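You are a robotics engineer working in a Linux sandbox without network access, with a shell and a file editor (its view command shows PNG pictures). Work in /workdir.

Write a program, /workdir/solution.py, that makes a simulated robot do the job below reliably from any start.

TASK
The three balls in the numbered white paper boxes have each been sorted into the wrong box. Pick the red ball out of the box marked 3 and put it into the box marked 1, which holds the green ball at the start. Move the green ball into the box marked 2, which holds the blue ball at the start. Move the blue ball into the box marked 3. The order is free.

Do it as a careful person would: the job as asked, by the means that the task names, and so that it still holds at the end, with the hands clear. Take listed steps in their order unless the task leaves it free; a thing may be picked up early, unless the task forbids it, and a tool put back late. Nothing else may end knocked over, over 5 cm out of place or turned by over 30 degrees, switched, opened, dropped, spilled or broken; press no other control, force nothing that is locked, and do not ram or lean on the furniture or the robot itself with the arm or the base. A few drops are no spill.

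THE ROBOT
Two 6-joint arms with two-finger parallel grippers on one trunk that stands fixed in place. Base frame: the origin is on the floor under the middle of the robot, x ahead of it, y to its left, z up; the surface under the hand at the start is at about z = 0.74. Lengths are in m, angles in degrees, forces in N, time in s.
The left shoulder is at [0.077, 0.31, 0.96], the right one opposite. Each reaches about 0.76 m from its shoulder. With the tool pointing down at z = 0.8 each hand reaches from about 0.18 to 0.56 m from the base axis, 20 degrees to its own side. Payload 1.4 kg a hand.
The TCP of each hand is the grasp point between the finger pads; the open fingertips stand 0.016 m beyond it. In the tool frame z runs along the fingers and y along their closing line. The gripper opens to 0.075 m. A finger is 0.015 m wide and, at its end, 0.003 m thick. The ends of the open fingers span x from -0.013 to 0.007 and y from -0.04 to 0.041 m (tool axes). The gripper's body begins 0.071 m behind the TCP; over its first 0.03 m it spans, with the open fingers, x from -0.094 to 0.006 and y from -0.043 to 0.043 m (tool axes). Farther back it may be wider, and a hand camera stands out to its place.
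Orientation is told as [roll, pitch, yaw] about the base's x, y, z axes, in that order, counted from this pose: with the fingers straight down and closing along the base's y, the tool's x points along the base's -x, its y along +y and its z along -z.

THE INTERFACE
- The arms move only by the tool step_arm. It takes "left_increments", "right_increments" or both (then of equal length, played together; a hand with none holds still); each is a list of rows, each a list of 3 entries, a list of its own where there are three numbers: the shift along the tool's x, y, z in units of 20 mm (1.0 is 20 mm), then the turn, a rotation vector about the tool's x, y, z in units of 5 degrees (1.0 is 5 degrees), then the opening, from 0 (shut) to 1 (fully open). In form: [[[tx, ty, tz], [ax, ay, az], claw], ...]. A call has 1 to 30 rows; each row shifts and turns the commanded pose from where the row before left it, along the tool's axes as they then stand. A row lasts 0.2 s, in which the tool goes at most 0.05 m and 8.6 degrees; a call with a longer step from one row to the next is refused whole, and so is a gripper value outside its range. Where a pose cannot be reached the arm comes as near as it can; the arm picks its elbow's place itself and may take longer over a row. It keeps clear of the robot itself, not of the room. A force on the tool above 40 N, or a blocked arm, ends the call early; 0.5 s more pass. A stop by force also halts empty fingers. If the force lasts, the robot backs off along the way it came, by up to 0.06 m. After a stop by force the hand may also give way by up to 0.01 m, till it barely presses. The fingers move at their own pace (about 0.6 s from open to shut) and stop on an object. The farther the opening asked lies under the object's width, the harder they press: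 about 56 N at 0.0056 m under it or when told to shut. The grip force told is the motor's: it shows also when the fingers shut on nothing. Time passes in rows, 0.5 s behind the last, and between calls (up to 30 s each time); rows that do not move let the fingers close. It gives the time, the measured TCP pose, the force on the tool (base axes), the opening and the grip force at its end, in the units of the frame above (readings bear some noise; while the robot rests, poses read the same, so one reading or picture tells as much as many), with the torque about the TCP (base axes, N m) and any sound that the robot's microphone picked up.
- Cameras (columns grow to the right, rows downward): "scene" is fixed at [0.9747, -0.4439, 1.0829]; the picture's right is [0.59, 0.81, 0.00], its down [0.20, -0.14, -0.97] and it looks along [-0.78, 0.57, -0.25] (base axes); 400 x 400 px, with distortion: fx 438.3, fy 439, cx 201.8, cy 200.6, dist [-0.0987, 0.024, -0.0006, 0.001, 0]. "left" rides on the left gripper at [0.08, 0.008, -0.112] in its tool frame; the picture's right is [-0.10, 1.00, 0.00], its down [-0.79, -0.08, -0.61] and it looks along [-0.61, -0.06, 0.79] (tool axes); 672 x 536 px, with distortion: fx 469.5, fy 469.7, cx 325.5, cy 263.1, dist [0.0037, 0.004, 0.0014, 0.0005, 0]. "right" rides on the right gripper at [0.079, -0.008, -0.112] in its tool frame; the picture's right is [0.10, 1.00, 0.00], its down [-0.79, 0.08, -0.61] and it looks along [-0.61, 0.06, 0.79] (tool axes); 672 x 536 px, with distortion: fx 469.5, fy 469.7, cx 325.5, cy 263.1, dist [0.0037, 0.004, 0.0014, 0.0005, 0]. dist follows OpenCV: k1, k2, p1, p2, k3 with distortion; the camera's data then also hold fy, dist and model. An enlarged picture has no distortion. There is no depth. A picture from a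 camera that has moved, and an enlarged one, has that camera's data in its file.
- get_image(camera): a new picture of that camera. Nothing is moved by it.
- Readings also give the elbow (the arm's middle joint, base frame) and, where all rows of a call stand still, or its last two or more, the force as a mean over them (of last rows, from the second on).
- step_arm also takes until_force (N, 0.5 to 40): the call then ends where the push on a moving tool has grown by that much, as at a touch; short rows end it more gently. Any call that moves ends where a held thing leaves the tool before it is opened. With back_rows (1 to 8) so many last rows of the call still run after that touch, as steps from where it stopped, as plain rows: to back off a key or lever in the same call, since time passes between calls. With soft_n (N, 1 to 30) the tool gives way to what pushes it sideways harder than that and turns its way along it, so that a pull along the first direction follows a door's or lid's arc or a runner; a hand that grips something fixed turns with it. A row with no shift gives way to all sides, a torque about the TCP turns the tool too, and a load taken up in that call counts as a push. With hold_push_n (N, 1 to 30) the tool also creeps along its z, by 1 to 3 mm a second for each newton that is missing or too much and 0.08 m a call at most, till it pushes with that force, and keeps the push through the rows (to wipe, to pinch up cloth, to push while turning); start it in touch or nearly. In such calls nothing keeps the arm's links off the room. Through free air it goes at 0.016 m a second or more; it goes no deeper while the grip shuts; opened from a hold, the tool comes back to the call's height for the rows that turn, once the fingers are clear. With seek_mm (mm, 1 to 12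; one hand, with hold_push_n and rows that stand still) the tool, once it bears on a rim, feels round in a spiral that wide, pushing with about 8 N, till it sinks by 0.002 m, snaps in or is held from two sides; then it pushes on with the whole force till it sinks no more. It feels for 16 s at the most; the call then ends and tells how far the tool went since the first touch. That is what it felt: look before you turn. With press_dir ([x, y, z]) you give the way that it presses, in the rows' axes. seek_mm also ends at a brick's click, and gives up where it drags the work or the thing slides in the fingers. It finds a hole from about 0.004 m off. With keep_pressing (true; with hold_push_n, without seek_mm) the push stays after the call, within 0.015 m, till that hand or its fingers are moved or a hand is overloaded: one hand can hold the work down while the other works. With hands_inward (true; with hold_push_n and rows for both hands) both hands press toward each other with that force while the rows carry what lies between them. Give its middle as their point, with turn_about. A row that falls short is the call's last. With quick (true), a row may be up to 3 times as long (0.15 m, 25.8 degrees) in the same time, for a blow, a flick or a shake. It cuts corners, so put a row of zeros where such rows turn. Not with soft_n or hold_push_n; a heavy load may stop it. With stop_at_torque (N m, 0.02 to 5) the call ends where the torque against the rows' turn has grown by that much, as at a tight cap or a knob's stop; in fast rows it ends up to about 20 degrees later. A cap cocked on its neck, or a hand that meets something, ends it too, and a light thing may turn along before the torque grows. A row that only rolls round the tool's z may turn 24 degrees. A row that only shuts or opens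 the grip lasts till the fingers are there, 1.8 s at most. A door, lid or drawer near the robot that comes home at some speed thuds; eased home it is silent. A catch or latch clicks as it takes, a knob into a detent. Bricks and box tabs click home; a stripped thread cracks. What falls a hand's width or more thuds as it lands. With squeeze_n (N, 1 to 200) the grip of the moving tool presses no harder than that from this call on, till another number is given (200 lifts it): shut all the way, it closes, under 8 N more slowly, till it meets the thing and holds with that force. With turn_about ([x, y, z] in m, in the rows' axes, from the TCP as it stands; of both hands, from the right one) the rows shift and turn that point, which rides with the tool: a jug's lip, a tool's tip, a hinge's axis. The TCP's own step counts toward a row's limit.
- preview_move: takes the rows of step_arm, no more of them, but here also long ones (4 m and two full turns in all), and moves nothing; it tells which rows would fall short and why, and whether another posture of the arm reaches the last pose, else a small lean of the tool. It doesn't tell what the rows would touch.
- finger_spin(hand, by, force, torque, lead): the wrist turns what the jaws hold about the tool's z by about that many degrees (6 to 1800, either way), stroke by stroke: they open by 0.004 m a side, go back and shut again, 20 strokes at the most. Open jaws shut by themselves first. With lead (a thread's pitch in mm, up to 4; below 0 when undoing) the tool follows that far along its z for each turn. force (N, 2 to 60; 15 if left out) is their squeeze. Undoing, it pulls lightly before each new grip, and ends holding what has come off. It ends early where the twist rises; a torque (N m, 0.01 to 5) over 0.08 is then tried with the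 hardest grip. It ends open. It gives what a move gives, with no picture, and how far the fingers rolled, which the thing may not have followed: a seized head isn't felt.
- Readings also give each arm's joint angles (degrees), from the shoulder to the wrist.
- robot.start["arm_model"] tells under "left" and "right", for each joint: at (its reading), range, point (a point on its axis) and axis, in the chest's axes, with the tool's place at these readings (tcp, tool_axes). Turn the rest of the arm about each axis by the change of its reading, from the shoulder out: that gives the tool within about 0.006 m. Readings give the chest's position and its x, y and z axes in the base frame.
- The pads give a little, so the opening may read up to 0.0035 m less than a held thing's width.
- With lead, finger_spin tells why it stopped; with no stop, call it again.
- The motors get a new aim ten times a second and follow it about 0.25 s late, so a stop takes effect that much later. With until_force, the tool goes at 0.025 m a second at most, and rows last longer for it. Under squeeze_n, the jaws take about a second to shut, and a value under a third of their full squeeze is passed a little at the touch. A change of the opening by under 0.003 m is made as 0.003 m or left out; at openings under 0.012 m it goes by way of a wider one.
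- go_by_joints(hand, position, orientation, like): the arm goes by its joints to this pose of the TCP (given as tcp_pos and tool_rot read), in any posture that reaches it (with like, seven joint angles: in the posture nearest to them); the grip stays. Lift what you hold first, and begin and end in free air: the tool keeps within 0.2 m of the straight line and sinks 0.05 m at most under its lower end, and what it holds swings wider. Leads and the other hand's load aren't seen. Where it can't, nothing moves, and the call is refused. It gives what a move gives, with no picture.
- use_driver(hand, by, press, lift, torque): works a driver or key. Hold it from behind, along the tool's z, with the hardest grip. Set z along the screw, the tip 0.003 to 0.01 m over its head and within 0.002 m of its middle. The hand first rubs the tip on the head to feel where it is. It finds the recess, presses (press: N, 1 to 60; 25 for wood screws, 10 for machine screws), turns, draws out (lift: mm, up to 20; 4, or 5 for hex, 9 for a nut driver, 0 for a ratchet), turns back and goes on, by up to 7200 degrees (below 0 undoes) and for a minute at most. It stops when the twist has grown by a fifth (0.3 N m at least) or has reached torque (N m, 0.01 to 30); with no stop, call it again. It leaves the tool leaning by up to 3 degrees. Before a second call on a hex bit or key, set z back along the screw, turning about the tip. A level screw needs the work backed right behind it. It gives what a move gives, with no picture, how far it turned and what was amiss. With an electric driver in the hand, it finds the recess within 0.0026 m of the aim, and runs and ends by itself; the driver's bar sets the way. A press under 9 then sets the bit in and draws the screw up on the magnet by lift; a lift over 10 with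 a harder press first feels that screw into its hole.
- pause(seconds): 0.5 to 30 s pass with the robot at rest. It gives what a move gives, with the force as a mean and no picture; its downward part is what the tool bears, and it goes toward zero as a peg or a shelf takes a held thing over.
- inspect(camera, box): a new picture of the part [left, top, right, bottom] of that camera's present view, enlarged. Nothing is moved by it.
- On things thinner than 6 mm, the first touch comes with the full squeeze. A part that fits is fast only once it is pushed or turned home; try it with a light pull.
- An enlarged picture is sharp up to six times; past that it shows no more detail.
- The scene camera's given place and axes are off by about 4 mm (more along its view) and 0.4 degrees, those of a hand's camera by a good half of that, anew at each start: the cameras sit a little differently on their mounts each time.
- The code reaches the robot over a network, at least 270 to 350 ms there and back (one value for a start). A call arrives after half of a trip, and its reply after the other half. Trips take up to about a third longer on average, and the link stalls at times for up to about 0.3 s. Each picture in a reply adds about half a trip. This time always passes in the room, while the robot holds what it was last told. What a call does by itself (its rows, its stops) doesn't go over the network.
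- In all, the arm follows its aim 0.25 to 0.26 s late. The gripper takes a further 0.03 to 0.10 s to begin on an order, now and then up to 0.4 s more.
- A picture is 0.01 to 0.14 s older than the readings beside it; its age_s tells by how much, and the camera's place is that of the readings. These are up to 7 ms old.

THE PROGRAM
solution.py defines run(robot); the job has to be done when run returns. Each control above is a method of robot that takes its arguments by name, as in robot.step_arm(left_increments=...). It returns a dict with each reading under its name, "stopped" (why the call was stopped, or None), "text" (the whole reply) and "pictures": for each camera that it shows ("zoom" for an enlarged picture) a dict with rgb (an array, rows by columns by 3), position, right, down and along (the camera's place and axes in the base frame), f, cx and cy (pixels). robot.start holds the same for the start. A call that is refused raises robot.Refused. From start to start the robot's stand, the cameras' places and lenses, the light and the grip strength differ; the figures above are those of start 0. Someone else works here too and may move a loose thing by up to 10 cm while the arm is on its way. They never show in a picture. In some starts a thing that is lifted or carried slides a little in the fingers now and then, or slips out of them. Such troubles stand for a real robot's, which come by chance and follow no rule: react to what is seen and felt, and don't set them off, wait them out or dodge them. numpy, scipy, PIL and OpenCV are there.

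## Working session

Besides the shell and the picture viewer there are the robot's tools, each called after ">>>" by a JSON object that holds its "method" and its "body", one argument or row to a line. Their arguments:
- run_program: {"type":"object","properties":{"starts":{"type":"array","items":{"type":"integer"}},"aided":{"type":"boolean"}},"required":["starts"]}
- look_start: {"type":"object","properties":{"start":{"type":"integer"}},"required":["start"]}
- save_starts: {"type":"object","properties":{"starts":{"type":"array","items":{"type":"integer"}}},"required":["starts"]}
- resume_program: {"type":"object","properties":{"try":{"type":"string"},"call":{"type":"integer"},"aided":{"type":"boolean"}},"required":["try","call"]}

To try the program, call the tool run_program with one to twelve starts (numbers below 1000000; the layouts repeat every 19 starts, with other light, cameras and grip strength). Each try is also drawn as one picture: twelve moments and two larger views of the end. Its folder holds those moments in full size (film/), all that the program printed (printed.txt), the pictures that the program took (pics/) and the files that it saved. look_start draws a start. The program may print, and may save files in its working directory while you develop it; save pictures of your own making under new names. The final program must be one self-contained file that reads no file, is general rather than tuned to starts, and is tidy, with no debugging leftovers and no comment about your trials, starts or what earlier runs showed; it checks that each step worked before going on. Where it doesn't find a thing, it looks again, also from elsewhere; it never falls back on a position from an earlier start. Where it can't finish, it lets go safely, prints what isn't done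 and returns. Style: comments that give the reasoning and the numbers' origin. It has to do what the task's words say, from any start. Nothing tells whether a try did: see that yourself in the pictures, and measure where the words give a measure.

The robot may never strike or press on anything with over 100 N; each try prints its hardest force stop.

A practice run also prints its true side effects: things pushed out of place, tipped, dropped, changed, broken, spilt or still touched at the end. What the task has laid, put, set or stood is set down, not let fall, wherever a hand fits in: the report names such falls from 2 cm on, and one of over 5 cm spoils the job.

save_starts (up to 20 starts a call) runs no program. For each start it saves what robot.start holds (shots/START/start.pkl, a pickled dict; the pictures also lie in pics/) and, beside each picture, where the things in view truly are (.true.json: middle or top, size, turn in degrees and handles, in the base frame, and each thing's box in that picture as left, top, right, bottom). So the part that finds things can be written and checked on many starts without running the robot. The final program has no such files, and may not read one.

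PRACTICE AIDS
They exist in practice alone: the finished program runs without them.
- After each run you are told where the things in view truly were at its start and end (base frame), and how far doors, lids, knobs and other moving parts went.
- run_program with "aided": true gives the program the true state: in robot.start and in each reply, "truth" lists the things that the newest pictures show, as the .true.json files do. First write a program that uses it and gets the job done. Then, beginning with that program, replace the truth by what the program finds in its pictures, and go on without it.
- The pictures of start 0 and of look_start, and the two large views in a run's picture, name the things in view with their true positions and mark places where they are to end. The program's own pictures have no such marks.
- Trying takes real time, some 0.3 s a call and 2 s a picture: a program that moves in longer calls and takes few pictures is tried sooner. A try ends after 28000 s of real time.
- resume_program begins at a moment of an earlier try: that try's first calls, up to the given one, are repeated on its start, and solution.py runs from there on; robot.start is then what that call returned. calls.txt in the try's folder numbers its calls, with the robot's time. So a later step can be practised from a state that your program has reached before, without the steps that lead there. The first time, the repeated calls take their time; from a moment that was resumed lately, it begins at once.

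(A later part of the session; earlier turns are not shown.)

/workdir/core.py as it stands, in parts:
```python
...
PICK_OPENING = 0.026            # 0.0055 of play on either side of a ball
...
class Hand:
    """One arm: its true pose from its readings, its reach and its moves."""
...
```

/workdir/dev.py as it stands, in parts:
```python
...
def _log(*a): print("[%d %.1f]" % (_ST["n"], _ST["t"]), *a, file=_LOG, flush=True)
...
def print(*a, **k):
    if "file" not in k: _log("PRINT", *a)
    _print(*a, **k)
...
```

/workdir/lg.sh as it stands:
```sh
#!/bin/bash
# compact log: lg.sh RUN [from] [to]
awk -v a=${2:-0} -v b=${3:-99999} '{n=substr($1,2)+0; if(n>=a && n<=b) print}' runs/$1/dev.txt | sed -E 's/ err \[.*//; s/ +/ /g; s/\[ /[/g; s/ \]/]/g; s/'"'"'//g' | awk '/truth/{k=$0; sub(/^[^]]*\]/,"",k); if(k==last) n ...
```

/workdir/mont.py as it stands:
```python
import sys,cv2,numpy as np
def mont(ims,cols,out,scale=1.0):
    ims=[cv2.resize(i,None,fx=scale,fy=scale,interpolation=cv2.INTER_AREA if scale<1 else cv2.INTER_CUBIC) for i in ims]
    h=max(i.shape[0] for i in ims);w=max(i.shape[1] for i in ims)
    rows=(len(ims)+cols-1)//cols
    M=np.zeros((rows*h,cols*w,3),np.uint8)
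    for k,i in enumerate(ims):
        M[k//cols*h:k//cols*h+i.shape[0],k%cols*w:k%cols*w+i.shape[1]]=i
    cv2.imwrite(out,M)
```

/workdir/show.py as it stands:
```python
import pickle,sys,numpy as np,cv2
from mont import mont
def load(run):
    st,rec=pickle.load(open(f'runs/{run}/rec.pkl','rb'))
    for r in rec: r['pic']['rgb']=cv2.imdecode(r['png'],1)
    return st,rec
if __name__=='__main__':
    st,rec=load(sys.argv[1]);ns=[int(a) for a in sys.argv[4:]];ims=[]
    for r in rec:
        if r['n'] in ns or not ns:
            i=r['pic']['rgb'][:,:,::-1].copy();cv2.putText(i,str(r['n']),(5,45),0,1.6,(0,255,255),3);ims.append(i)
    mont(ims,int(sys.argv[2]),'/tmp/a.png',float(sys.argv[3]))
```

>>> {"method": "run_program", "body": {
  "starts": [0,1,2,3,4,5,6,7],
  "aided": true
}}

```text
start 0: the program ran to its end; ended at 257 s after 160 calls; force stops 0; side effects: box was pushed out of place; picture: runs/013_start0/film.png
truly, at the start (base frame, m): ball middle [0.52, 0.06, 0.749], turned -90.0 degrees; paper box middle [0.522, -0.116, 0.763], turned -90.0 degrees; ball middle [0.52, -0.12, 0.749], turned -90.0 degrees; paper box middle [0.382, -0.035, 0.764], turned -90.0 degrees; ball middle [0.38, -0.03, 0.749], turned -90.0 degrees; paper box middle [0.523, 0.055, 0.764], turned -90.0 degrees; plastic bag middle [0.634, -0.374, 0.886]; insulating tape roll middle [0.663, -0.202, 0.749], turned -90.0 degrees; whiteboard marker middle [0.692, -0.271, 0.749], turned -76.0 degrees
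truly, at the end (base frame, m): ball middle [0.517, -0.121, 0.749], turned -78.0 degrees; paper box middle [0.523, -0.117, 0.763], turned -90.0 degrees; ball middle [0.317, 0.004, 0.749], turned -41.0 degrees; paper box middle [0.318, 0.001, 0.764], turned -90.0 degrees; ball middle [0.531, 0.072, 0.749], turned -62.0 degrees; paper box middle [0.525, 0.056, 0.764], turned -90.0 degrees; plastic bag middle [0.634, -0.374, 0.886]
truly, parts that move: escape key slides from 0 (shut) to 3 (open) mm: -0 at the start, -0 to -0 on the way, -0 at the end; control key slides from 0 (shut) to 3 (open) mm: -0 at the start, -0 to -0 on the way, -0 at the end; shift key slides from 0 (shut) to 3 (open) mm: -0 at the start, -0 to -0 on the way, -0 at the end; function key slides from 0 (shut) to 3 (open) mm: -0 at the start, -0 to -0 on the way, -0 at the end; caps lock key slides from 0 (shut) to 3 (open) mm: -0 at the start, -0 to -0 on the way, -0 at the end; tab key slides from 0 (shut) to 3 (open) mm: -0 at the start, -0 to -0 on the way, -0 at the end
Setback: box 2 is not where it was
Done: each ball was seen in its box.

start 1: the program ran to its end; ended at 228 s after 155 calls; force stops 0; side effects: none; picture: runs/013_start1/film.png
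truly, at the start (base frame, m): ball middle [0.57, 0.06, 0.749], turned -90.0 degrees; paper box middle [0.572, -0.116, 0.763], turned -90.0 degrees; ball middle [0.57, -0.12, 0.749], turned -90.0 degrees; paper box middle [0.432, -0.035, 0.764], turned -90.0 degrees; ball middle [0.43, -0.03, 0.749], turned -90.0 degrees; paper box middle [0.573, 0.055, 0.764], turned -90.0 degrees; pen button middle [0.654, 0.147, 0.745], slid to -0.0 (shut 0.0, open 0.006); large gear wheel middle [0.672, -0.335, 0.825], turned -90.0 degrees
truly, at the end (base frame, m): ball middle [0.569, -0.118, 0.749], turned -88.0 degrees; paper box middle [0.572, -0.117, 0.763], turned -90.0 degrees; ball middle [0.393, -0.035, 0.749], turned -102.0 degrees; paper box middle [0.432, -0.036, 0.764], turned -90.0 degrees; ball middle [0.581, 0.072, 0.749], turned -70.0 degrees; paper box middle [0.572, 0.055, 0.764], turned -90.0 degrees; large gear wheel middle [0.672, -0.335, 0.825], turned -90.0 degrees; plastic bag middle [0.684, -0.374, 0.886]
truly, parts that move: pen button slides from 0 (shut) to 6 (open) mm: -0 at the start, -0 to -0 on the way, -0 at the end
Setback: something is in the way of the right hand
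Done: each ball was seen in its box.

start 2: the program ran to its end; ended at 245 s after 161 calls; force stops 0; side effects: none; picture: runs/013_start2/film.png
truly, at the start (base frame, m): ball middle [0.52, 0.01, 0.749], turned -90.0 degrees; paper box middle [0.522, -0.166, 0.763], turned -90.0 degrees; ball middle [0.52, -0.17, 0.749], turned -90.0 degrees; paper box middle [0.382, -0.085, 0.764], turned -90.0 degrees; ball middle [0.38, -0.08, 0.749], turned -90.0 degrees; paper box middle [0.523, 0.005, 0.764], turned -90.0 degrees; large gear wheel middle [0.622, -0.385, 0.825], turned -90.0 degrees; plastic bag middle [0.634, -0.424, 0.886]; insulating tape roll middle [0.663, -0.252, 0.749], turned -90.0 degrees; whiteboard marker middle [0.692, -0.321, 0.749], turned -76.0 degrees
truly, at the end (base frame, m): ball middle [0.519, -0.169, 0.749], turned -73.0 degrees; paper box middle [0.522, -0.166, 0.763], turned -90.0 degrees; ball middle [0.378, -0.108, 0.749], turned -20.0 degrees; paper box middle [0.381, -0.085, 0.764], turned -90.0 degrees; ball middle [0.513, 0.05, 0.749], turned -169.0 degrees; paper box middle [0.512, 0.048, 0.764], turned -85.0 degrees; large gear wheel middle [0.622, -0.385, 0.825], turned -90.0 degrees; plastic bag middle [0.634, -0.424, 0.886]; insulating tape roll middle [0.663, -0.252, 0.749], turned -90.0 degrees
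truly, parts that move: pen button slides from 0 (shut) to 6 (open) mm: -0 at the start, -0 to -0 on the way, -0 at the end; control key slides from 0 (shut) to 3 (open) mm: -0 at the start, -0 to -0 on the way, -0 at the end; shift key slides from 0 (shut) to 3 (open) mm: -0 at the start, -0 to -0 on the way, -0 at the end; function key slides from 0 (shut) to 3 (open) mm: -0 at the start, -0 to -0 on the way, -0 at the end
Setback: the right arm stopped in row 8 (right hand): the arm was blocked; the commanded pose is now the measured one
Done: each ball was seen in its box.

start 3: the program ran to its end; ended at 263 s after 166 calls; force stops 0; side effects: none; picture: runs/013_start3/film.png
truly, at the start (base frame, m): ball middle [0.47, 0.06, 0.749], turned -90.0 degrees; paper box middle [0.472, -0.116, 0.763], turned -90.0 degrees; ball middle [0.47, -0.12, 0.749], turned -90.0 degrees; paper box middle [0.332, -0.035, 0.764], turned -90.0 degrees; ball middle [0.33, -0.03, 0.749], turned -90.0 degrees; paper box middle [0.473, 0.055, 0.764], turned -90.0 degrees; plastic bag middle [0.584, -0.374, 0.886]; insulating tape roll middle [0.613, -0.202, 0.749], turned -90.0 degrees; pen button middle [0.554, 0.147, 0.745], slid to -0.0 (shut 0.0, open 0.006); whiteboard marker middle [0.642, -0.271, 0.749], turned -76.0 degrees; ballpoint pen middle [0.609, 0.163, 0.745], turned 108.0 degrees; marker cap middle [0.696, -0.259, 0.748], turned -76.0 degrees
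truly, at the end (base frame, m): ball middle [0.517, -0.1, 0.749], turned -59.0 degrees; paper box middle [0.515, -0.101, 0.763], turned -91.0 degrees; ball middle [0.332, -0.03, 0.749], turned -20.0 degrees; paper box middle [0.332, -0.035, 0.764], turned -90.0 degrees; ball middle [0.471, 0.059, 0.749], turned -92.0 degrees; paper box middle [0.473, 0.055, 0.764], turned -90.0 degrees; plastic bag middle [0.584, -0.374, 0.886]; five-hole strut middle [0.595, -0.509, 0.826], turned 7.0 degrees; five-hole strut middle [0.596, -0.525, 0.826], turned 10.0 degrees; pen button middle [0.554, 0.147, 0.745], slid to -0.0 (shut 0.0, open 0.006); insulating tape roll middle [0.613, -0.202, 0.749], turned -90.0 degrees; whiteboard marker middle [0.642, -0.271, 0.749], turned -76.0 degrees; ballpoint pen middle [0.609, 0.163, 0.745], turned 108.0 degrees; sorting tray middle [0.677, -0.478, 0.84], turned -86.0 degrees
truly, parts that move: pen button slides from 0 (shut) to 6 (open) mm: -0 at the start, -0 to -0 on the way, -0 at the end; control key slides from 0 (shut) to 3 (open) mm: -0 at the start, -0 to -0 on the way, -0 at the end; function key slides from 0 (shut) to 3 (open) mm: -0 at the start, -0 to -0 on the way, -0 at the end; shift key slides from 0 (shut) to 3 (open) mm: -0 at the start, -0 to -0 on the way, -0 at the end; function one key slides from 0 (shut) to 3 (open) mm: -0 at the start, -0 to -0 on the way, -0 at the end
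Setback: the green ball is not where it was
Done: each ball was seen in its box.

start 4: the program ran to its end; ended at 246 s after 162 calls; force stops 0; side effects: none; picture: runs/013_start4/film.png
truly, at the start (base frame, m): ball middle [0.52, 0.06, 0.749], turned -90.0 degrees; paper box middle [0.522, -0.116, 0.763], turned -90.0 degrees; ball middle [0.52, -0.12, 0.749], turned -90.0 degrees; paper box middle [0.382, -0.035, 0.764], turned -90.0 degrees; ball middle [0.38, -0.03, 0.749], turned -90.0 degrees; paper box middle [0.523, 0.055, 0.764], turned -90.0 degrees
truly, at the end (base frame, m): ball middle [0.509, -0.157, 0.749], turned -71.0 degrees; paper box middle [0.509, -0.155, 0.763], turned -74.0 degrees; ball middle [0.376, -0.058, 0.749], turned -44.0 degrees; paper box middle [0.382, -0.035, 0.764], turned -90.0 degrees; ball middle [0.522, 0.052, 0.749], turned -171.0 degrees; paper box middle [0.523, 0.055, 0.764], turned -90.0 degrees; plastic bag middle [0.634, -0.374, 0.886]; five-hole strut middle [0.645, -0.509, 0.826], turned 7.0 degrees; five-hole strut middle [0.646, -0.525, 0.826], turned 10.0 degrees
truly, parts that move: tab key slides from 0 (shut) to 3 (open) mm: -0 at the start, -0 to -0 on the way, -0 at the end; control key slides from 0 (shut) to 3 (open) mm: -0 at the start, -0 to -0 on the way, -0 at the end; pen button slides from 0 (shut) to 6 (open) mm: -0 at the start, -0 to -0 on the way, -0 at the end; function key slides from 0 (shut) to 3 (open) mm: -0 at the start, -0 to -0 on the way, -0 at the end; shift key slides from 0 (shut) to 3 (open) mm: -0 at the start, -0 to -0 on the way, -0 at the end
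Setback: box 1 is not where it was
Done: each ball was seen in its box.

start 5: the program ran to its end; ended at 270 s after 174 calls; force stops 0; side effects: none; picture: runs/013_start5/film.png
truly, at the start (base frame, m): ball middle [0.57, 0.06, 0.749], turned -90.0 degrees; paper box middle [0.572, -0.116, 0.763], turned -90.0 degrees; ball middle [0.57, -0.12, 0.749], turned -90.0 degrees; paper box middle [0.432, -0.035, 0.764], turned -90.0 degrees; ball middle [0.43, -0.03, 0.749], turned -90.0 degrees; paper box middle [0.573, 0.055, 0.764], turned -90.0 degrees; plastic bag middle [0.684, -0.374, 0.886]; insulating tape roll middle [0.713, -0.203, 0.749], turned -90.0 degrees
truly, at the end (base frame, m): ball middle [0.569, -0.116, 0.749], turned -101.0 degrees; paper box middle [0.573, -0.116, 0.763], turned -90.0 degrees; ball middle [0.394, -0.073, 0.749], turned -91.0 degrees; paper box middle [0.435, -0.079, 0.764], turned -94.0 degrees; ball middle [0.578, 0.058, 0.749], turned -113.0 degrees; paper box middle [0.573, 0.055, 0.764], turned -90.0 degrees; plastic bag middle [0.684, -0.374, 0.886]
truly, parts that move: pen button slides from 0 (shut) to 6 (open) mm: -0 at the start, -0 to -0 on the way, -0 at the end; control key slides from 0 (shut) to 3 (open) mm: -0 at the start, -0 to -0 on the way, -0 at the end; shift key slides from 0 (shut) to 3 (open) mm: -0 at the start, -0 to -0 on the way, -0 at the end; function key slides from 0 (shut) to 3 (open) mm: -0 at the start, -0 to -0 on the way, -0 at the end; letter z key slides from 0 (shut) to 3 (open) mm: -0 at the start, -0 to -0 on the way, -0 at the end; caps lock key slides from 0 (shut) to 3 (open) mm: -0 at the start, -0 to -0 on the way, -0 at the end
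Setback: the blue ball is not where it was
Done: each ball was seen in its box.

start 6: the program ran to its end; ended at 257 s after 169 calls; force stops 0; side effects: none; picture: runs/013_start6/film.png
truly, at the start (base frame, m): ball middle [0.52, 0.01, 0.749], turned -90.0 degrees; paper box middle [0.522, -0.166, 0.763], turned -90.0 degrees; ball middle [0.52, -0.17, 0.749], turned -90.0 degrees; paper box middle [0.382, -0.085, 0.764], turned -90.0 degrees; ball middle [0.38, -0.08, 0.749], turned -90.0 degrees; paper box middle [0.523, 0.005, 0.764], turned -90.0 degrees; large gear wheel middle [0.622, -0.385, 0.825], turned -90.0 degrees; plastic bag middle [0.634, -0.424, 0.886]; insulating tape roll middle [0.663, -0.252, 0.749], turned -90.0 degrees; whiteboard marker middle [0.692, -0.321, 0.749], turned -76.0 degrees
truly, at the end (base frame, m): ball middle [0.547, -0.14, 0.749], turned -72.0 degrees; paper box middle [0.549, -0.138, 0.763], turned -85.0 degrees; ball middle [0.408, -0.087, 0.749], turned -56.0 degrees; paper box middle [0.383, -0.085, 0.764], turned -90.0 degrees; ball middle [0.52, 0.003, 0.749], turned -72.0 degrees; paper box middle [0.522, 0.005, 0.764], turned -90.0 degrees; large gear wheel middle [0.622, -0.385, 0.825], turned -90.0 degrees; plastic bag middle [0.634, -0.424, 0.886]
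truly, parts that move: control key slides from 0 (shut) to 3 (open) mm: -0 at the start, -0 to -0 on the way, -0 at the end; pen button slides from 0 (shut) to 6 (open) mm: -0 at the start, -0 to -0 on the way, -0 at the end; shift key slides from 0 (shut) to 3 (open) mm: -0 at the start, -0 to -0 on the way, -0 at the end; function key slides from 0 (shut) to 3 (open) mm: -0 at the start, -0 to -0 on the way, -0 at the end; caps lock key slides from 0 (shut) to 3 (open) mm: -0 at the start, -0 to -0 on the way, -0 at the end; tab key slides from 0 (shut) to 3 (open) mm: -0 at the start, -0 to -0 on the way, -0 at the end; grave key slides from 0 (shut) to 3 (open) mm: -0 at the start, -0 to -0 on the way, -0 at the end; one key slides from 0 (shut) to 3 (open) mm: -0 at the start, -0 to -0 on the way, -0 at the end
Setback: box 1 is not where it was
Done: each ball was seen in its box.

start 7: the program ran to its end; ended at 297 s after 198 calls; force stops 0; side effects: box was pushed out of place; picture: runs/013_start7/film.png
truly, at the start (base frame, m): ball middle [0.47, 0.06, 0.749], turned -90.0 degrees; paper box middle [0.472, -0.116, 0.763], turned -90.0 degrees; ball middle [0.47, -0.12, 0.749], turned -90.0 degrees; paper box middle [0.332, -0.035, 0.764], turned -90.0 degrees; ball middle [0.33, -0.03, 0.749], turned -90.0 degrees; paper box middle [0.473, 0.055, 0.764], turned -90.0 degrees; plastic bag middle [0.584, -0.374, 0.886]; insulating tape roll middle [0.613, -0.202, 0.749], turned -90.0 degrees; whiteboard marker middle [0.642, -0.271, 0.749], turned -76.0 degrees
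truly, at the end (base frame, m): ball middle [0.472, -0.12, 0.749], turned -140.0 degrees; paper box middle [0.473, -0.116, 0.763], turned -90.0 degrees; paper box middle [0.343, 0.066, 0.764], turned -71.0 degrees; ball middle [0.471, 0.057, 0.749], turned -178.0 degrees; paper box middle [0.47, 0.052, 0.764], turned -93.0 degrees; plastic bag middle [0.584, -0.374, 0.886]; five-hole strut middle [0.595, -0.509, 0.826], turned 7.0 degrees; five-hole strut middle [0.596, -0.525, 0.826], turned 10.0 degrees; insulating tape roll middle [0.613, -0.202, 0.749], turned -90.0 degrees; whiteboard marker middle [0.642, -0.271, 0.749], turned -76.0 degrees; sorting tray middle [0.677, -0.478, 0.84], turned -86.0 degrees
truly, parts that move: control key slides from 0 (shut) to 3 (open) mm: -0 at the start, -0 to -0 on the way, -0 at the end; pen button slides from 0 (shut) to 6 (open) mm: -0 at the start, -0 to -0 on the way, -0 at the end; grave key slides from 0 (shut) to 3 (open) mm: -0 at the start, -0 to -0 on the way, -0 at the end; escape key slides from 0 (shut) to 3 (open) mm: -0 at the start, -0 to -0 on the way, -0 at the end
Setback: box 2 is not where it was
Setback: the fingers missed the blue ball
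Done: each ball was seen in its box.
```

```bash
cd /workdir && for p in "1 in.the.way" "2 blocked" "7 missed"; do set -- $p; echo == $1; ./lg.sh 013_start$1 | grep DRAG;  ./lg.sh 013_start$1 | grep -m1 -B13 -A2 "$2" | cut -c1-165; done
```

```text
== 1
[58 85.2] DRAG 3 for red 1 [52.6 9.8 0.]
[54 81.0] balls r[565. 57.6 751.7][566.2 59.5]~17.6
[54 81.0] boxes 0.12 [569.3 -115.3] [([567.3 -115.3], 3, 0.89, 0.86)]
[55 83.7] move r [488.7 2.2 911.7] [0. -20. 35.7] miss [-1.3 -2.7 0.9] F [-8.4, -6.5, -2.6] w 22.0
[57 85.2] balls r[565.1 63.9 748.1][564.1 63.1]~11.4
[58 85.2] balls r[564.7 63.7 749.1][564.4 63.4]~5.5
[58 85.2] boxes 0.12 [567.2 64.] [([565.2 64.], 0, 0.8, 0.85)]
[58 85.2] CHOOSE right (red, 1)
[58 85.2] DRAG 3 for red 1 [52.6 9.8 0.]
[59 91.2] move r [575. 65.9 844.] [0. 0. -54.2] miss [-75.2 -53. 54.7] F [-4.3, -4.9, 1.2] w 3.2
[60 92.5] move r [575. 65.9 844.] [0. 0. -54.2] miss [-73.6 -52.5 56.6] F [-1.1, -1.4, 1.0] w 3.2
[61 93.7] move r [575. 65.9 833.5] [0. 0. -54.2] miss [-74.1 -53.1 59.7] F [0.0, 0.0, -0.9] w 3.2
[62 95.2] move r [575. 65.9 833.5] [0. 0. -54.2] miss [-76.1 -53.7 57.5] F [0.8, -0.1, 0.0] w 3.2
[63 96.4] move r [575. 65.9 833.5] [0. 0. -54.2] miss [-76.5 -53.8 49.1] F [2.0, 1.4, -2.4] w 3.2
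[63 96.4] PRINT Setback: something is in the way of the right hand
[65 99.9] move r [385.8 -66.1 932.] [-0. -5. 36.3] miss [3.1 0.1 1.9] F [6.3, 3.8, 1.7] w 3.2
[67 101.4] balls g[387.3 -30.9 749.6][387.4 -30.9]~11.6 b[425.2 -25.3 746.8][424.2 -26.3]~8.1
== 2
[97 144.8] DRAG 3 for blue 3 [-25.9 58.9 0.]
[94 139.9] boxes 0.12 [380.4 -86.] [([378.4 -86.], -3, 0.8, 0.86), ([468.4 -8.], -15, 0.51, 0.44), ([464.4 -170.], 0, 0.12, 1.0)]
[95 143.3] move r [450.3 -41.4 920.8] [0. -15. 33.8] miss [0.5 -1.5 7.8] F [6.6, 5.1, 1.4] w 21.9
[97 144.8] balls 
[97 144.8] boxes 0.12 [522. 8.7] [([520. 4.7], -3, 0.94, 0.86)]
[97 144.8] CHOOSE right (blue, 3)
[97 144.8] DRAG 3 for blue 3 [-25.9 58.9 0.]
[98 148.5] move r [515.9 13.8 844.] [0. -30. 43.5] miss [-1.6 -2.1 -1.] F [-12.0, -6.4, -0.3] w 3.4
[99 149.6] move r [515.9 13.8 833.5] [0. -30. 43.5] miss [-0. 0.9 2.3] F [-3.4, -1.9, 0.7] w 3.4
[100 151.8] move r [515.9 13.8 783.5] [0. -30. 43.5] miss [0.6 2.5 1.6] F [-0.5, -0.5, 1.7] w 3.4
[101 155.8] move r [482.1 90.7 783.5] [0. -30. 43.5] miss [0.7 -1. -3.5] F [-5.2, -4.5, 0.4] w 3.4
[102 157.2] move r [490.2 72.3 783.5] [0. -30. 43.5] miss [-8.3 -1.2 -17.6] F [-3.3, -2.0, -2.1] w 3.4
[103 159.4] move r [481.9 71.2 844.] [0. -28. 43.] miss [2.4 -0.3 -2.] F [11.3, 8.6, 0.0] w 3.4
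[104 160.7] grip 0.022 w 22.4 f 0.1 pos [483.1 70.3 849.3] F [-4.6, -4.0, -2.0]
[105 163.6] STOP/SOUND stopped in row 8 (right hand): the arm was blocked; the commanded pose is now the measured one []
[105 163.6] PRINT Setback: the right arm stopped in row 8 (right hand): the arm was blocked; the commanded pose is now the measured one
[107 167.8] move r [332.6 -118.9 933.3] [0. -5. 33.9] miss [1.7 3.2 -2.8] F [1.5, 1.1, -1.2] w 26.4
== 7
[18 20.0] DRAG 2 for green 2 [4.2 55. 0.]
[122 187.4] boxes 0.11 [337.5 15.1] [([293.5 87.1], 18, 0.37, 0.72), ([397.5 85.1], -9, 0.39, 0.54)]
[123 187.4] balls b[331. 59.2 751.7][330.6 62.5]~1.8
[124 190.5] move r [331.3 53.3 788.8] [0. -42. 93.1] miss [2.5 5.2 6.2] F [-1.1, 0.0, 2.8] w 25.9
[125 191.7] move r [331.3 53.3 788.8] [0. -42. 93.1] miss [-2.6 -4.2 -4.7] F [-1.6, -3.2, 3.1] w 25.9
[126 192.8] move r [331.3 53.3 784.1] [0. -42. 93.1] miss [-3.4 -4.6 -3.4] F [-2.5, -2.5, 2.0] w 25.9
[127 193.8] move r [331.3 53.3 780.7] [0. -42. 93.1] miss [1.1 0.5 0.] F [-1.8, -1.4, 1.5] w 25.9
[129 195.3] truth b(472,-120,749) p(473,-116,763)+0 b(350,66,749) p(340,16,764)+4 b(332,65,749) p(470,52,764)-3
[129 195.3] balls b[329.9 68. 750.2][329.7 69.7]~4.5
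[130 197.1] move r [330. 63.8 768.6] [0. -42. 93.1] miss [1.7 0.8 1.7] F [-2.3, -3.7, 4.0] w 25.9
[132 198.7] truth b(472,-120,749) p(473,-116,763)+0 b(350,74,749) p(340,24,764)+5 b(332,72,749) p(470,52,764)-3
[132 198.7] balls 
[133 201.2] move r [330. 63.8 755.6] [0. -42. 93.1] miss [5.1 4.1 4.] F [-1.4, -1.9, 3.5] w 25.8
[134 203.4] grip 0.0 w 0.0 f 14.6 pos [334.4 68.1 759.2] F [-0.1, -1.5, 2.7]
[134 203.4] PRINT Setback: the fingers missed the blue ball
[136 206.2] grip 0.022 w 22.0 f 0.1 pos [334.8 68.7 759.2] F [-1.7, -1.6, 3.3]
[137 208.4] move r [334.8 68.7 844.] [-1.3 -43.1 94.2] miss [-5.4 -5.3 -15.8] F [-0.9, -1.2, -1.6] w 22.0
```

```bash
cd /workdir && ./lg.sh 013_start7 116 186 | grep -vE "boxes|balls $" | awk '/move/{if($0!~/ (7[0-9][0-9]|8[0-2][0-9])\.?[0-9]*\] \[/) next} {print}' | cut -c1-140 | tail -42; sed -n '104,107p' runs/013_start2/calls.txt | cut -c1-700; python3 show.py 013_start7 4 0.5 122 123 129 132 156 157 158 159 160 161 162 163 164 165 166 167
```

```text
[123 187.4] balls b[331. 59.2 751.7][330.6 62.5]~1.8
[124 190.5] move r [331.3 53.3 788.8] [0. -42. 93.1] miss [2.5 5.2 6.2] F [-1.1, 0.0, 2.8] w 25.9
[125 191.7] move r [331.3 53.3 788.8] [0. -42. 93.1] miss [-2.6 -4.2 -4.7] F [-1.6, -3.2, 3.1] w 25.9
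[126 192.8] move r [331.3 53.3 784.1] [0. -42. 93.1] miss [-3.4 -4.6 -3.4] F [-2.5, -2.5, 2.0] w 25.9
[127 193.8] move r [331.3 53.3 780.7] [0. -42. 93.1] miss [1.1 0.5 0.] F [-1.8, -1.4, 1.5] w 25.9
[129 195.3] truth b(472,-120,749) p(473,-116,763)+0 b(350,66,749) p(340,16,764)+4 b(332,65,749) p(470,52,764)-3
[129 195.3] balls b[329.9 68. 750.2][329.7 69.7]~4.5
[130 197.1] move r [330. 63.8 768.6] [0. -42. 93.1] miss [1.7 0.8 1.7] F [-2.3, -3.7, 4.0] w 25.9
[132 198.7] truth b(472,-120,749) p(473,-116,763)+0 b(350,74,749) p(340,24,764)+5 b(332,72,749) p(470,52,764)-3
[133 201.2] move r [330. 63.8 755.6] [0. -42. 93.1] miss [5.1 4.1 4.] F [-1.4, -1.9, 3.5] w 25.8
[134 203.4] grip 0.0 w 0.0 f 14.6 pos [334.4 68.1 759.2] F [-0.1, -1.5, 2.7]
[134 203.4] PRINT Setback: the fingers missed the blue ball
[136 206.2] grip 0.022 w 22.0 f 0.1 pos [334.8 68.7 759.2] F [-1.7, -1.6, 3.3]
[141 214.4] truth b(472,-120,749) p(473,-116,763)+0 b(351,91,749) p(340,43,764)+9 b(334,92,749) p(470,52,764)-3
[143 214.4] balls g[353.4 94.4 740.6][350.2 88.6]~11.1 b[331.5 88. 753.1][332.6 90.4]~13.6
[146 218.9] balls g[352. 96.3 738.2][348.4 89.7]~44.6 b[332. 94.6 744.4][330.7 91.6]~26.9
[147 218.9] balls g[351.2 95.3 740.9][348.4 90.3]~12.0 b[329.9 90.6 752.][330.6 92.]~11.7
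[150 223.6] balls g[350. 92.7 742.9][349.8 89.1]~21.7 b[332.1 88.5 754.4][332. 91.3]~15.9
[153 228.1] balls r[469.4 -122.9 746.6][468.1 -123.6]~8.6
[154 228.1] balls r[468.4 -123.1 749.][468.2 -123.2]~4.8
[154 228.1] CHOOSE right (blue, 3)
[156 236.8] move r [334.1 86.5 818.9] [0. -38. 115.2] miss [1. 2.2 5.] F [-0.9, -0.8, 3.1] w 26.0
[158 238.3] balls g[345.4 95.1 748.4][346. 93.9]~7.2 b[329.4 94.3 751.4][328.2 96.4]~8.0
[159 238.3] balls g[346.5 93. 750.][346.3 93.6]~2.0 b[329.7 93.7 751.4][328.4 95.8]~1.6
[160 241.5] move r [331.9 89. 788.9] [0. -38. 115.2] miss [1.3 6.5 6.4] F [-0.7, -1.2, 2.5] w 26.0
[161 242.8] move r [331.9 89. 788.9] [0. -38. 115.2] miss [-3.1 -3.7 -5.7] F [-1.6, -0.9, 1.5] w 26.0
[162 243.8] move r [331.9 89. 783.1] [0. -38. 115.2] miss [-2.1 -4.3 -4.] F [-5.4, -3.9, 1.1] w 26.0
[163 244.8] move r [331.9 89. 779.2] [0. -38. 115.2] miss [-0.4 0.1 0.2] F [0.0, -0.2, 0.6] w 26.0
[165 246.4] truth b(472,-120,749) p(473,-116,763)+0 b(350,102,749) p(340,51,764)+10 b(333,99,749) p(470,52,764)-3
[165 246.4] balls g[347.5 103.3 749.9][347.3 104.]~3.0 b[330.8 100.9 750.2][330.1 102.2]~1.7
[166 248.2] move r [333. 96.2 769.6] [0. -38. 115.2] miss [1.6 -1.2 2.2] F [-1.7, -2.3, 2.8] w 26.0
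[168 249.7] truth b(472,-120,749) p(473,-116,763)+0 b(357,110,749) p(341,57,764)+12 b(332,105,749) p(470,52,764)-3
[168 249.7] balls g[352.6 114. 748.3][353.5 111.4]~4.6 b[328.8 107.2 749.8][328.4 107.9]~1.6
[169 252.5] move r [331.1 102.5 756.3] [0. -38. 115.2] miss [1.3 0.2 3.4] F [-2.1, -5.1, 2.9] w 26.0
[170 254.4] grip 0.0 w 13.9 f 16.7 pos [333.3 107.1 759.7] F [1.3, -0.5, 2.7]
[175 264.8] move r [462.9 50.9 819.4] [0. -18. 41.] miss [-1. -2.4 -3.9] F [4.2, 4.1, 1.3] w 13.9
[177 266.3] truth b(472,-120,749) p(473,-116,763)+0 b(353,121,749) p(343,66,764)+19 b(468,55,801) p(470,52,764)-3
[177 266.3] HELD [-3.4 0. 17.5]
[178 268.5] move r [462.9 50.9 795.1] [0. -18. 41.] miss [0.6 -0.4 2.5] F [-2.0, -2.1, 0.8] w 13.9
[179 270.0] move r [462.9 50.9 775.1] [0. -18. 41.] miss [0.5 -0.4 2.2] F [-0.8, -0.1, 3.2] w 13.9
[180 272.0] move r [462.9 50.9 762.1] [0. -18. 41.] miss [0.7 0.7 0.5] F [-0.1, -0.4, 1.5] w 13.9
[181 273.2] grip 0.022 w 21.8 f 0.0 pos [463.7 51.4 761.7] F [-0.5, -0.6, 1.5]
104 160.7 s step_arm
105 163.6 s step_arm
106 165.2 s pause
107 167.8 s step_arm
```

View /tmp/a.png

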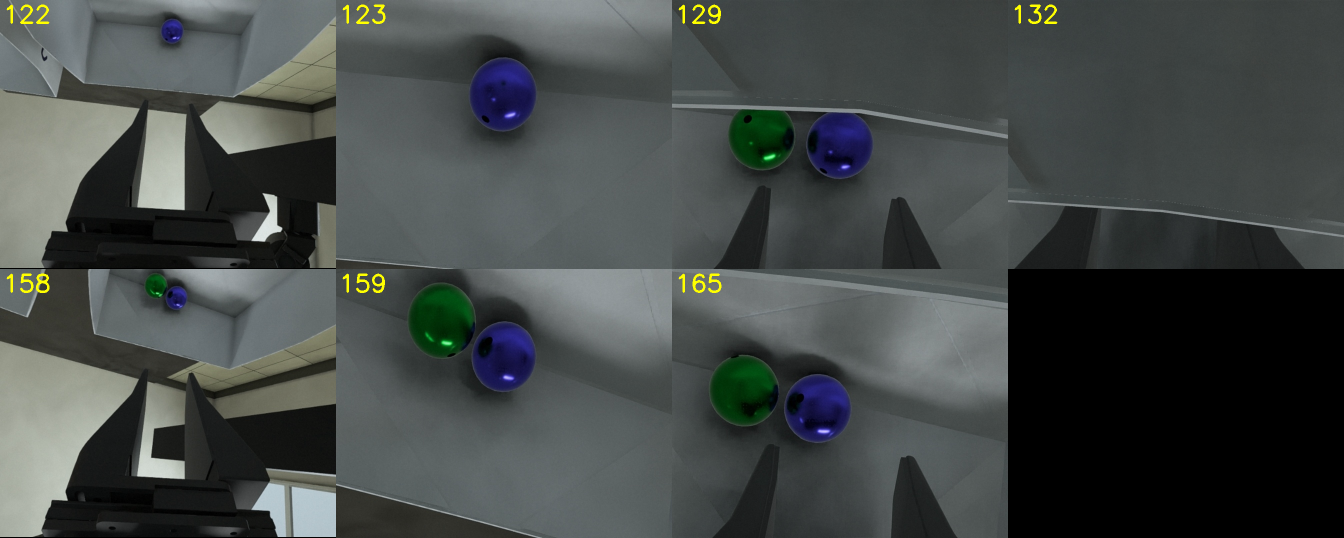

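```bash
cd /workdir && ./lg.sh 013_start2 104 135 | grep -E "move|CHOOSE|truth" | cut -c1-140 | head -12; ls runs/013_start2/film; cat > x6.py <<'EOF'

def _run(robot):
    h = Hand(robot, "right"); r = robot.start
    _log(h.read_pos, r["right_tool_rot"], r["right_joint angles"], r["left_tcp_pos"])
    h.grip = PICK_OPENING
    robot.get_image(camera="scene")
EOF
python3 - <<'EOF'
import pickle
st,_=pickle.load(open('/workdir/runs/013_start2/rec.pkl','rb'))
print(st['arm_model']['right']['range'], st['left_tcp_pos'])
EOF
```

```text
[107 167.8] move r [332.6 -118.9 933.3] [0. -5. 33.9] miss [1.7 3.2 -2.8] F [1.5, 1.1, -1.2] w 26.4
[109 169.3] truth b(519,-169,749) p(522,-166,763)+0 b(377,-108,749) p(380,-85,764)+0 b(379,-80,749) p(511,48,764)+5
[111 172.6] move r [451.2 -193.1 927.7] [0. -10. 15.6] miss [-3.2 -2.5 8.5] F [-6.9, -1.8, -2.0] w 26.4
[115 177.6] move r [448.1 -45.1 920.8] [0. -15. 33.5] miss [2.2 0.6 3.2] F [5.4, 2.9, 2.2] w 26.4
[118 181.1] move r [428.9 -11.8 912.5] [0. -20. 38.2] miss [-1.7 -2.6 -15.5] F [6.9, 5.1, -0.2] w 26.4
[120 182.6] CHOOSE right (blue, 3)
[121 186.8] move r [378. -87.8 844.] [0. -10. 84.1] miss [6.1 3.9 7.1] F [5.3, 3.4, 0.8] w 26.4
[122 187.9] move r [378. -87.8 844.] [0. -10. 84.1] miss [0.1 -0.6 1.] F [-1.4, -0.8, -0.5] w 26.4
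[123 189.3] move r [378. -87.8 819.] [0. -10. 84.1] miss [1.3 1.1 7.1] F [-2.8, -2.0, 2.1] w 26.4
[127 194.1] move r [377.6 -87.3 788.5] [0. -10. 84.1] miss [1. 0. 0.9] F [-1.1, 0.1, 2.0] w 26.4
[130 197.6] move r [377.8 -86.9 769.9] [0. -10. 84.1] miss [0.6 0.8 -0.1] F [1.1, 0.3, 0.8] w 26.4
[133 201.7] move r [377.5 -86.2 756.4] [0. -10. 84.1] miss [-1.4 -1.2 3.2] F [-0.7, -0.7, 4.1] w 26.4
00_0s.png
01_18s.png
02_40s.png
03_55s.png
04_73s.png
05_93s.png
06_112s.png
07_134s.png
08_157s.png
09_178s.png
10_211s.png
11_245s.png
[[-148.0, 173.0], [-88.0, 118.0], [0.0, 0.0], [2.0, 175.0], [-88.0, 88.0], [2.0, 178.0], [-118.0, 118.0]] [0.2853, 0.4263, 0.975]
```

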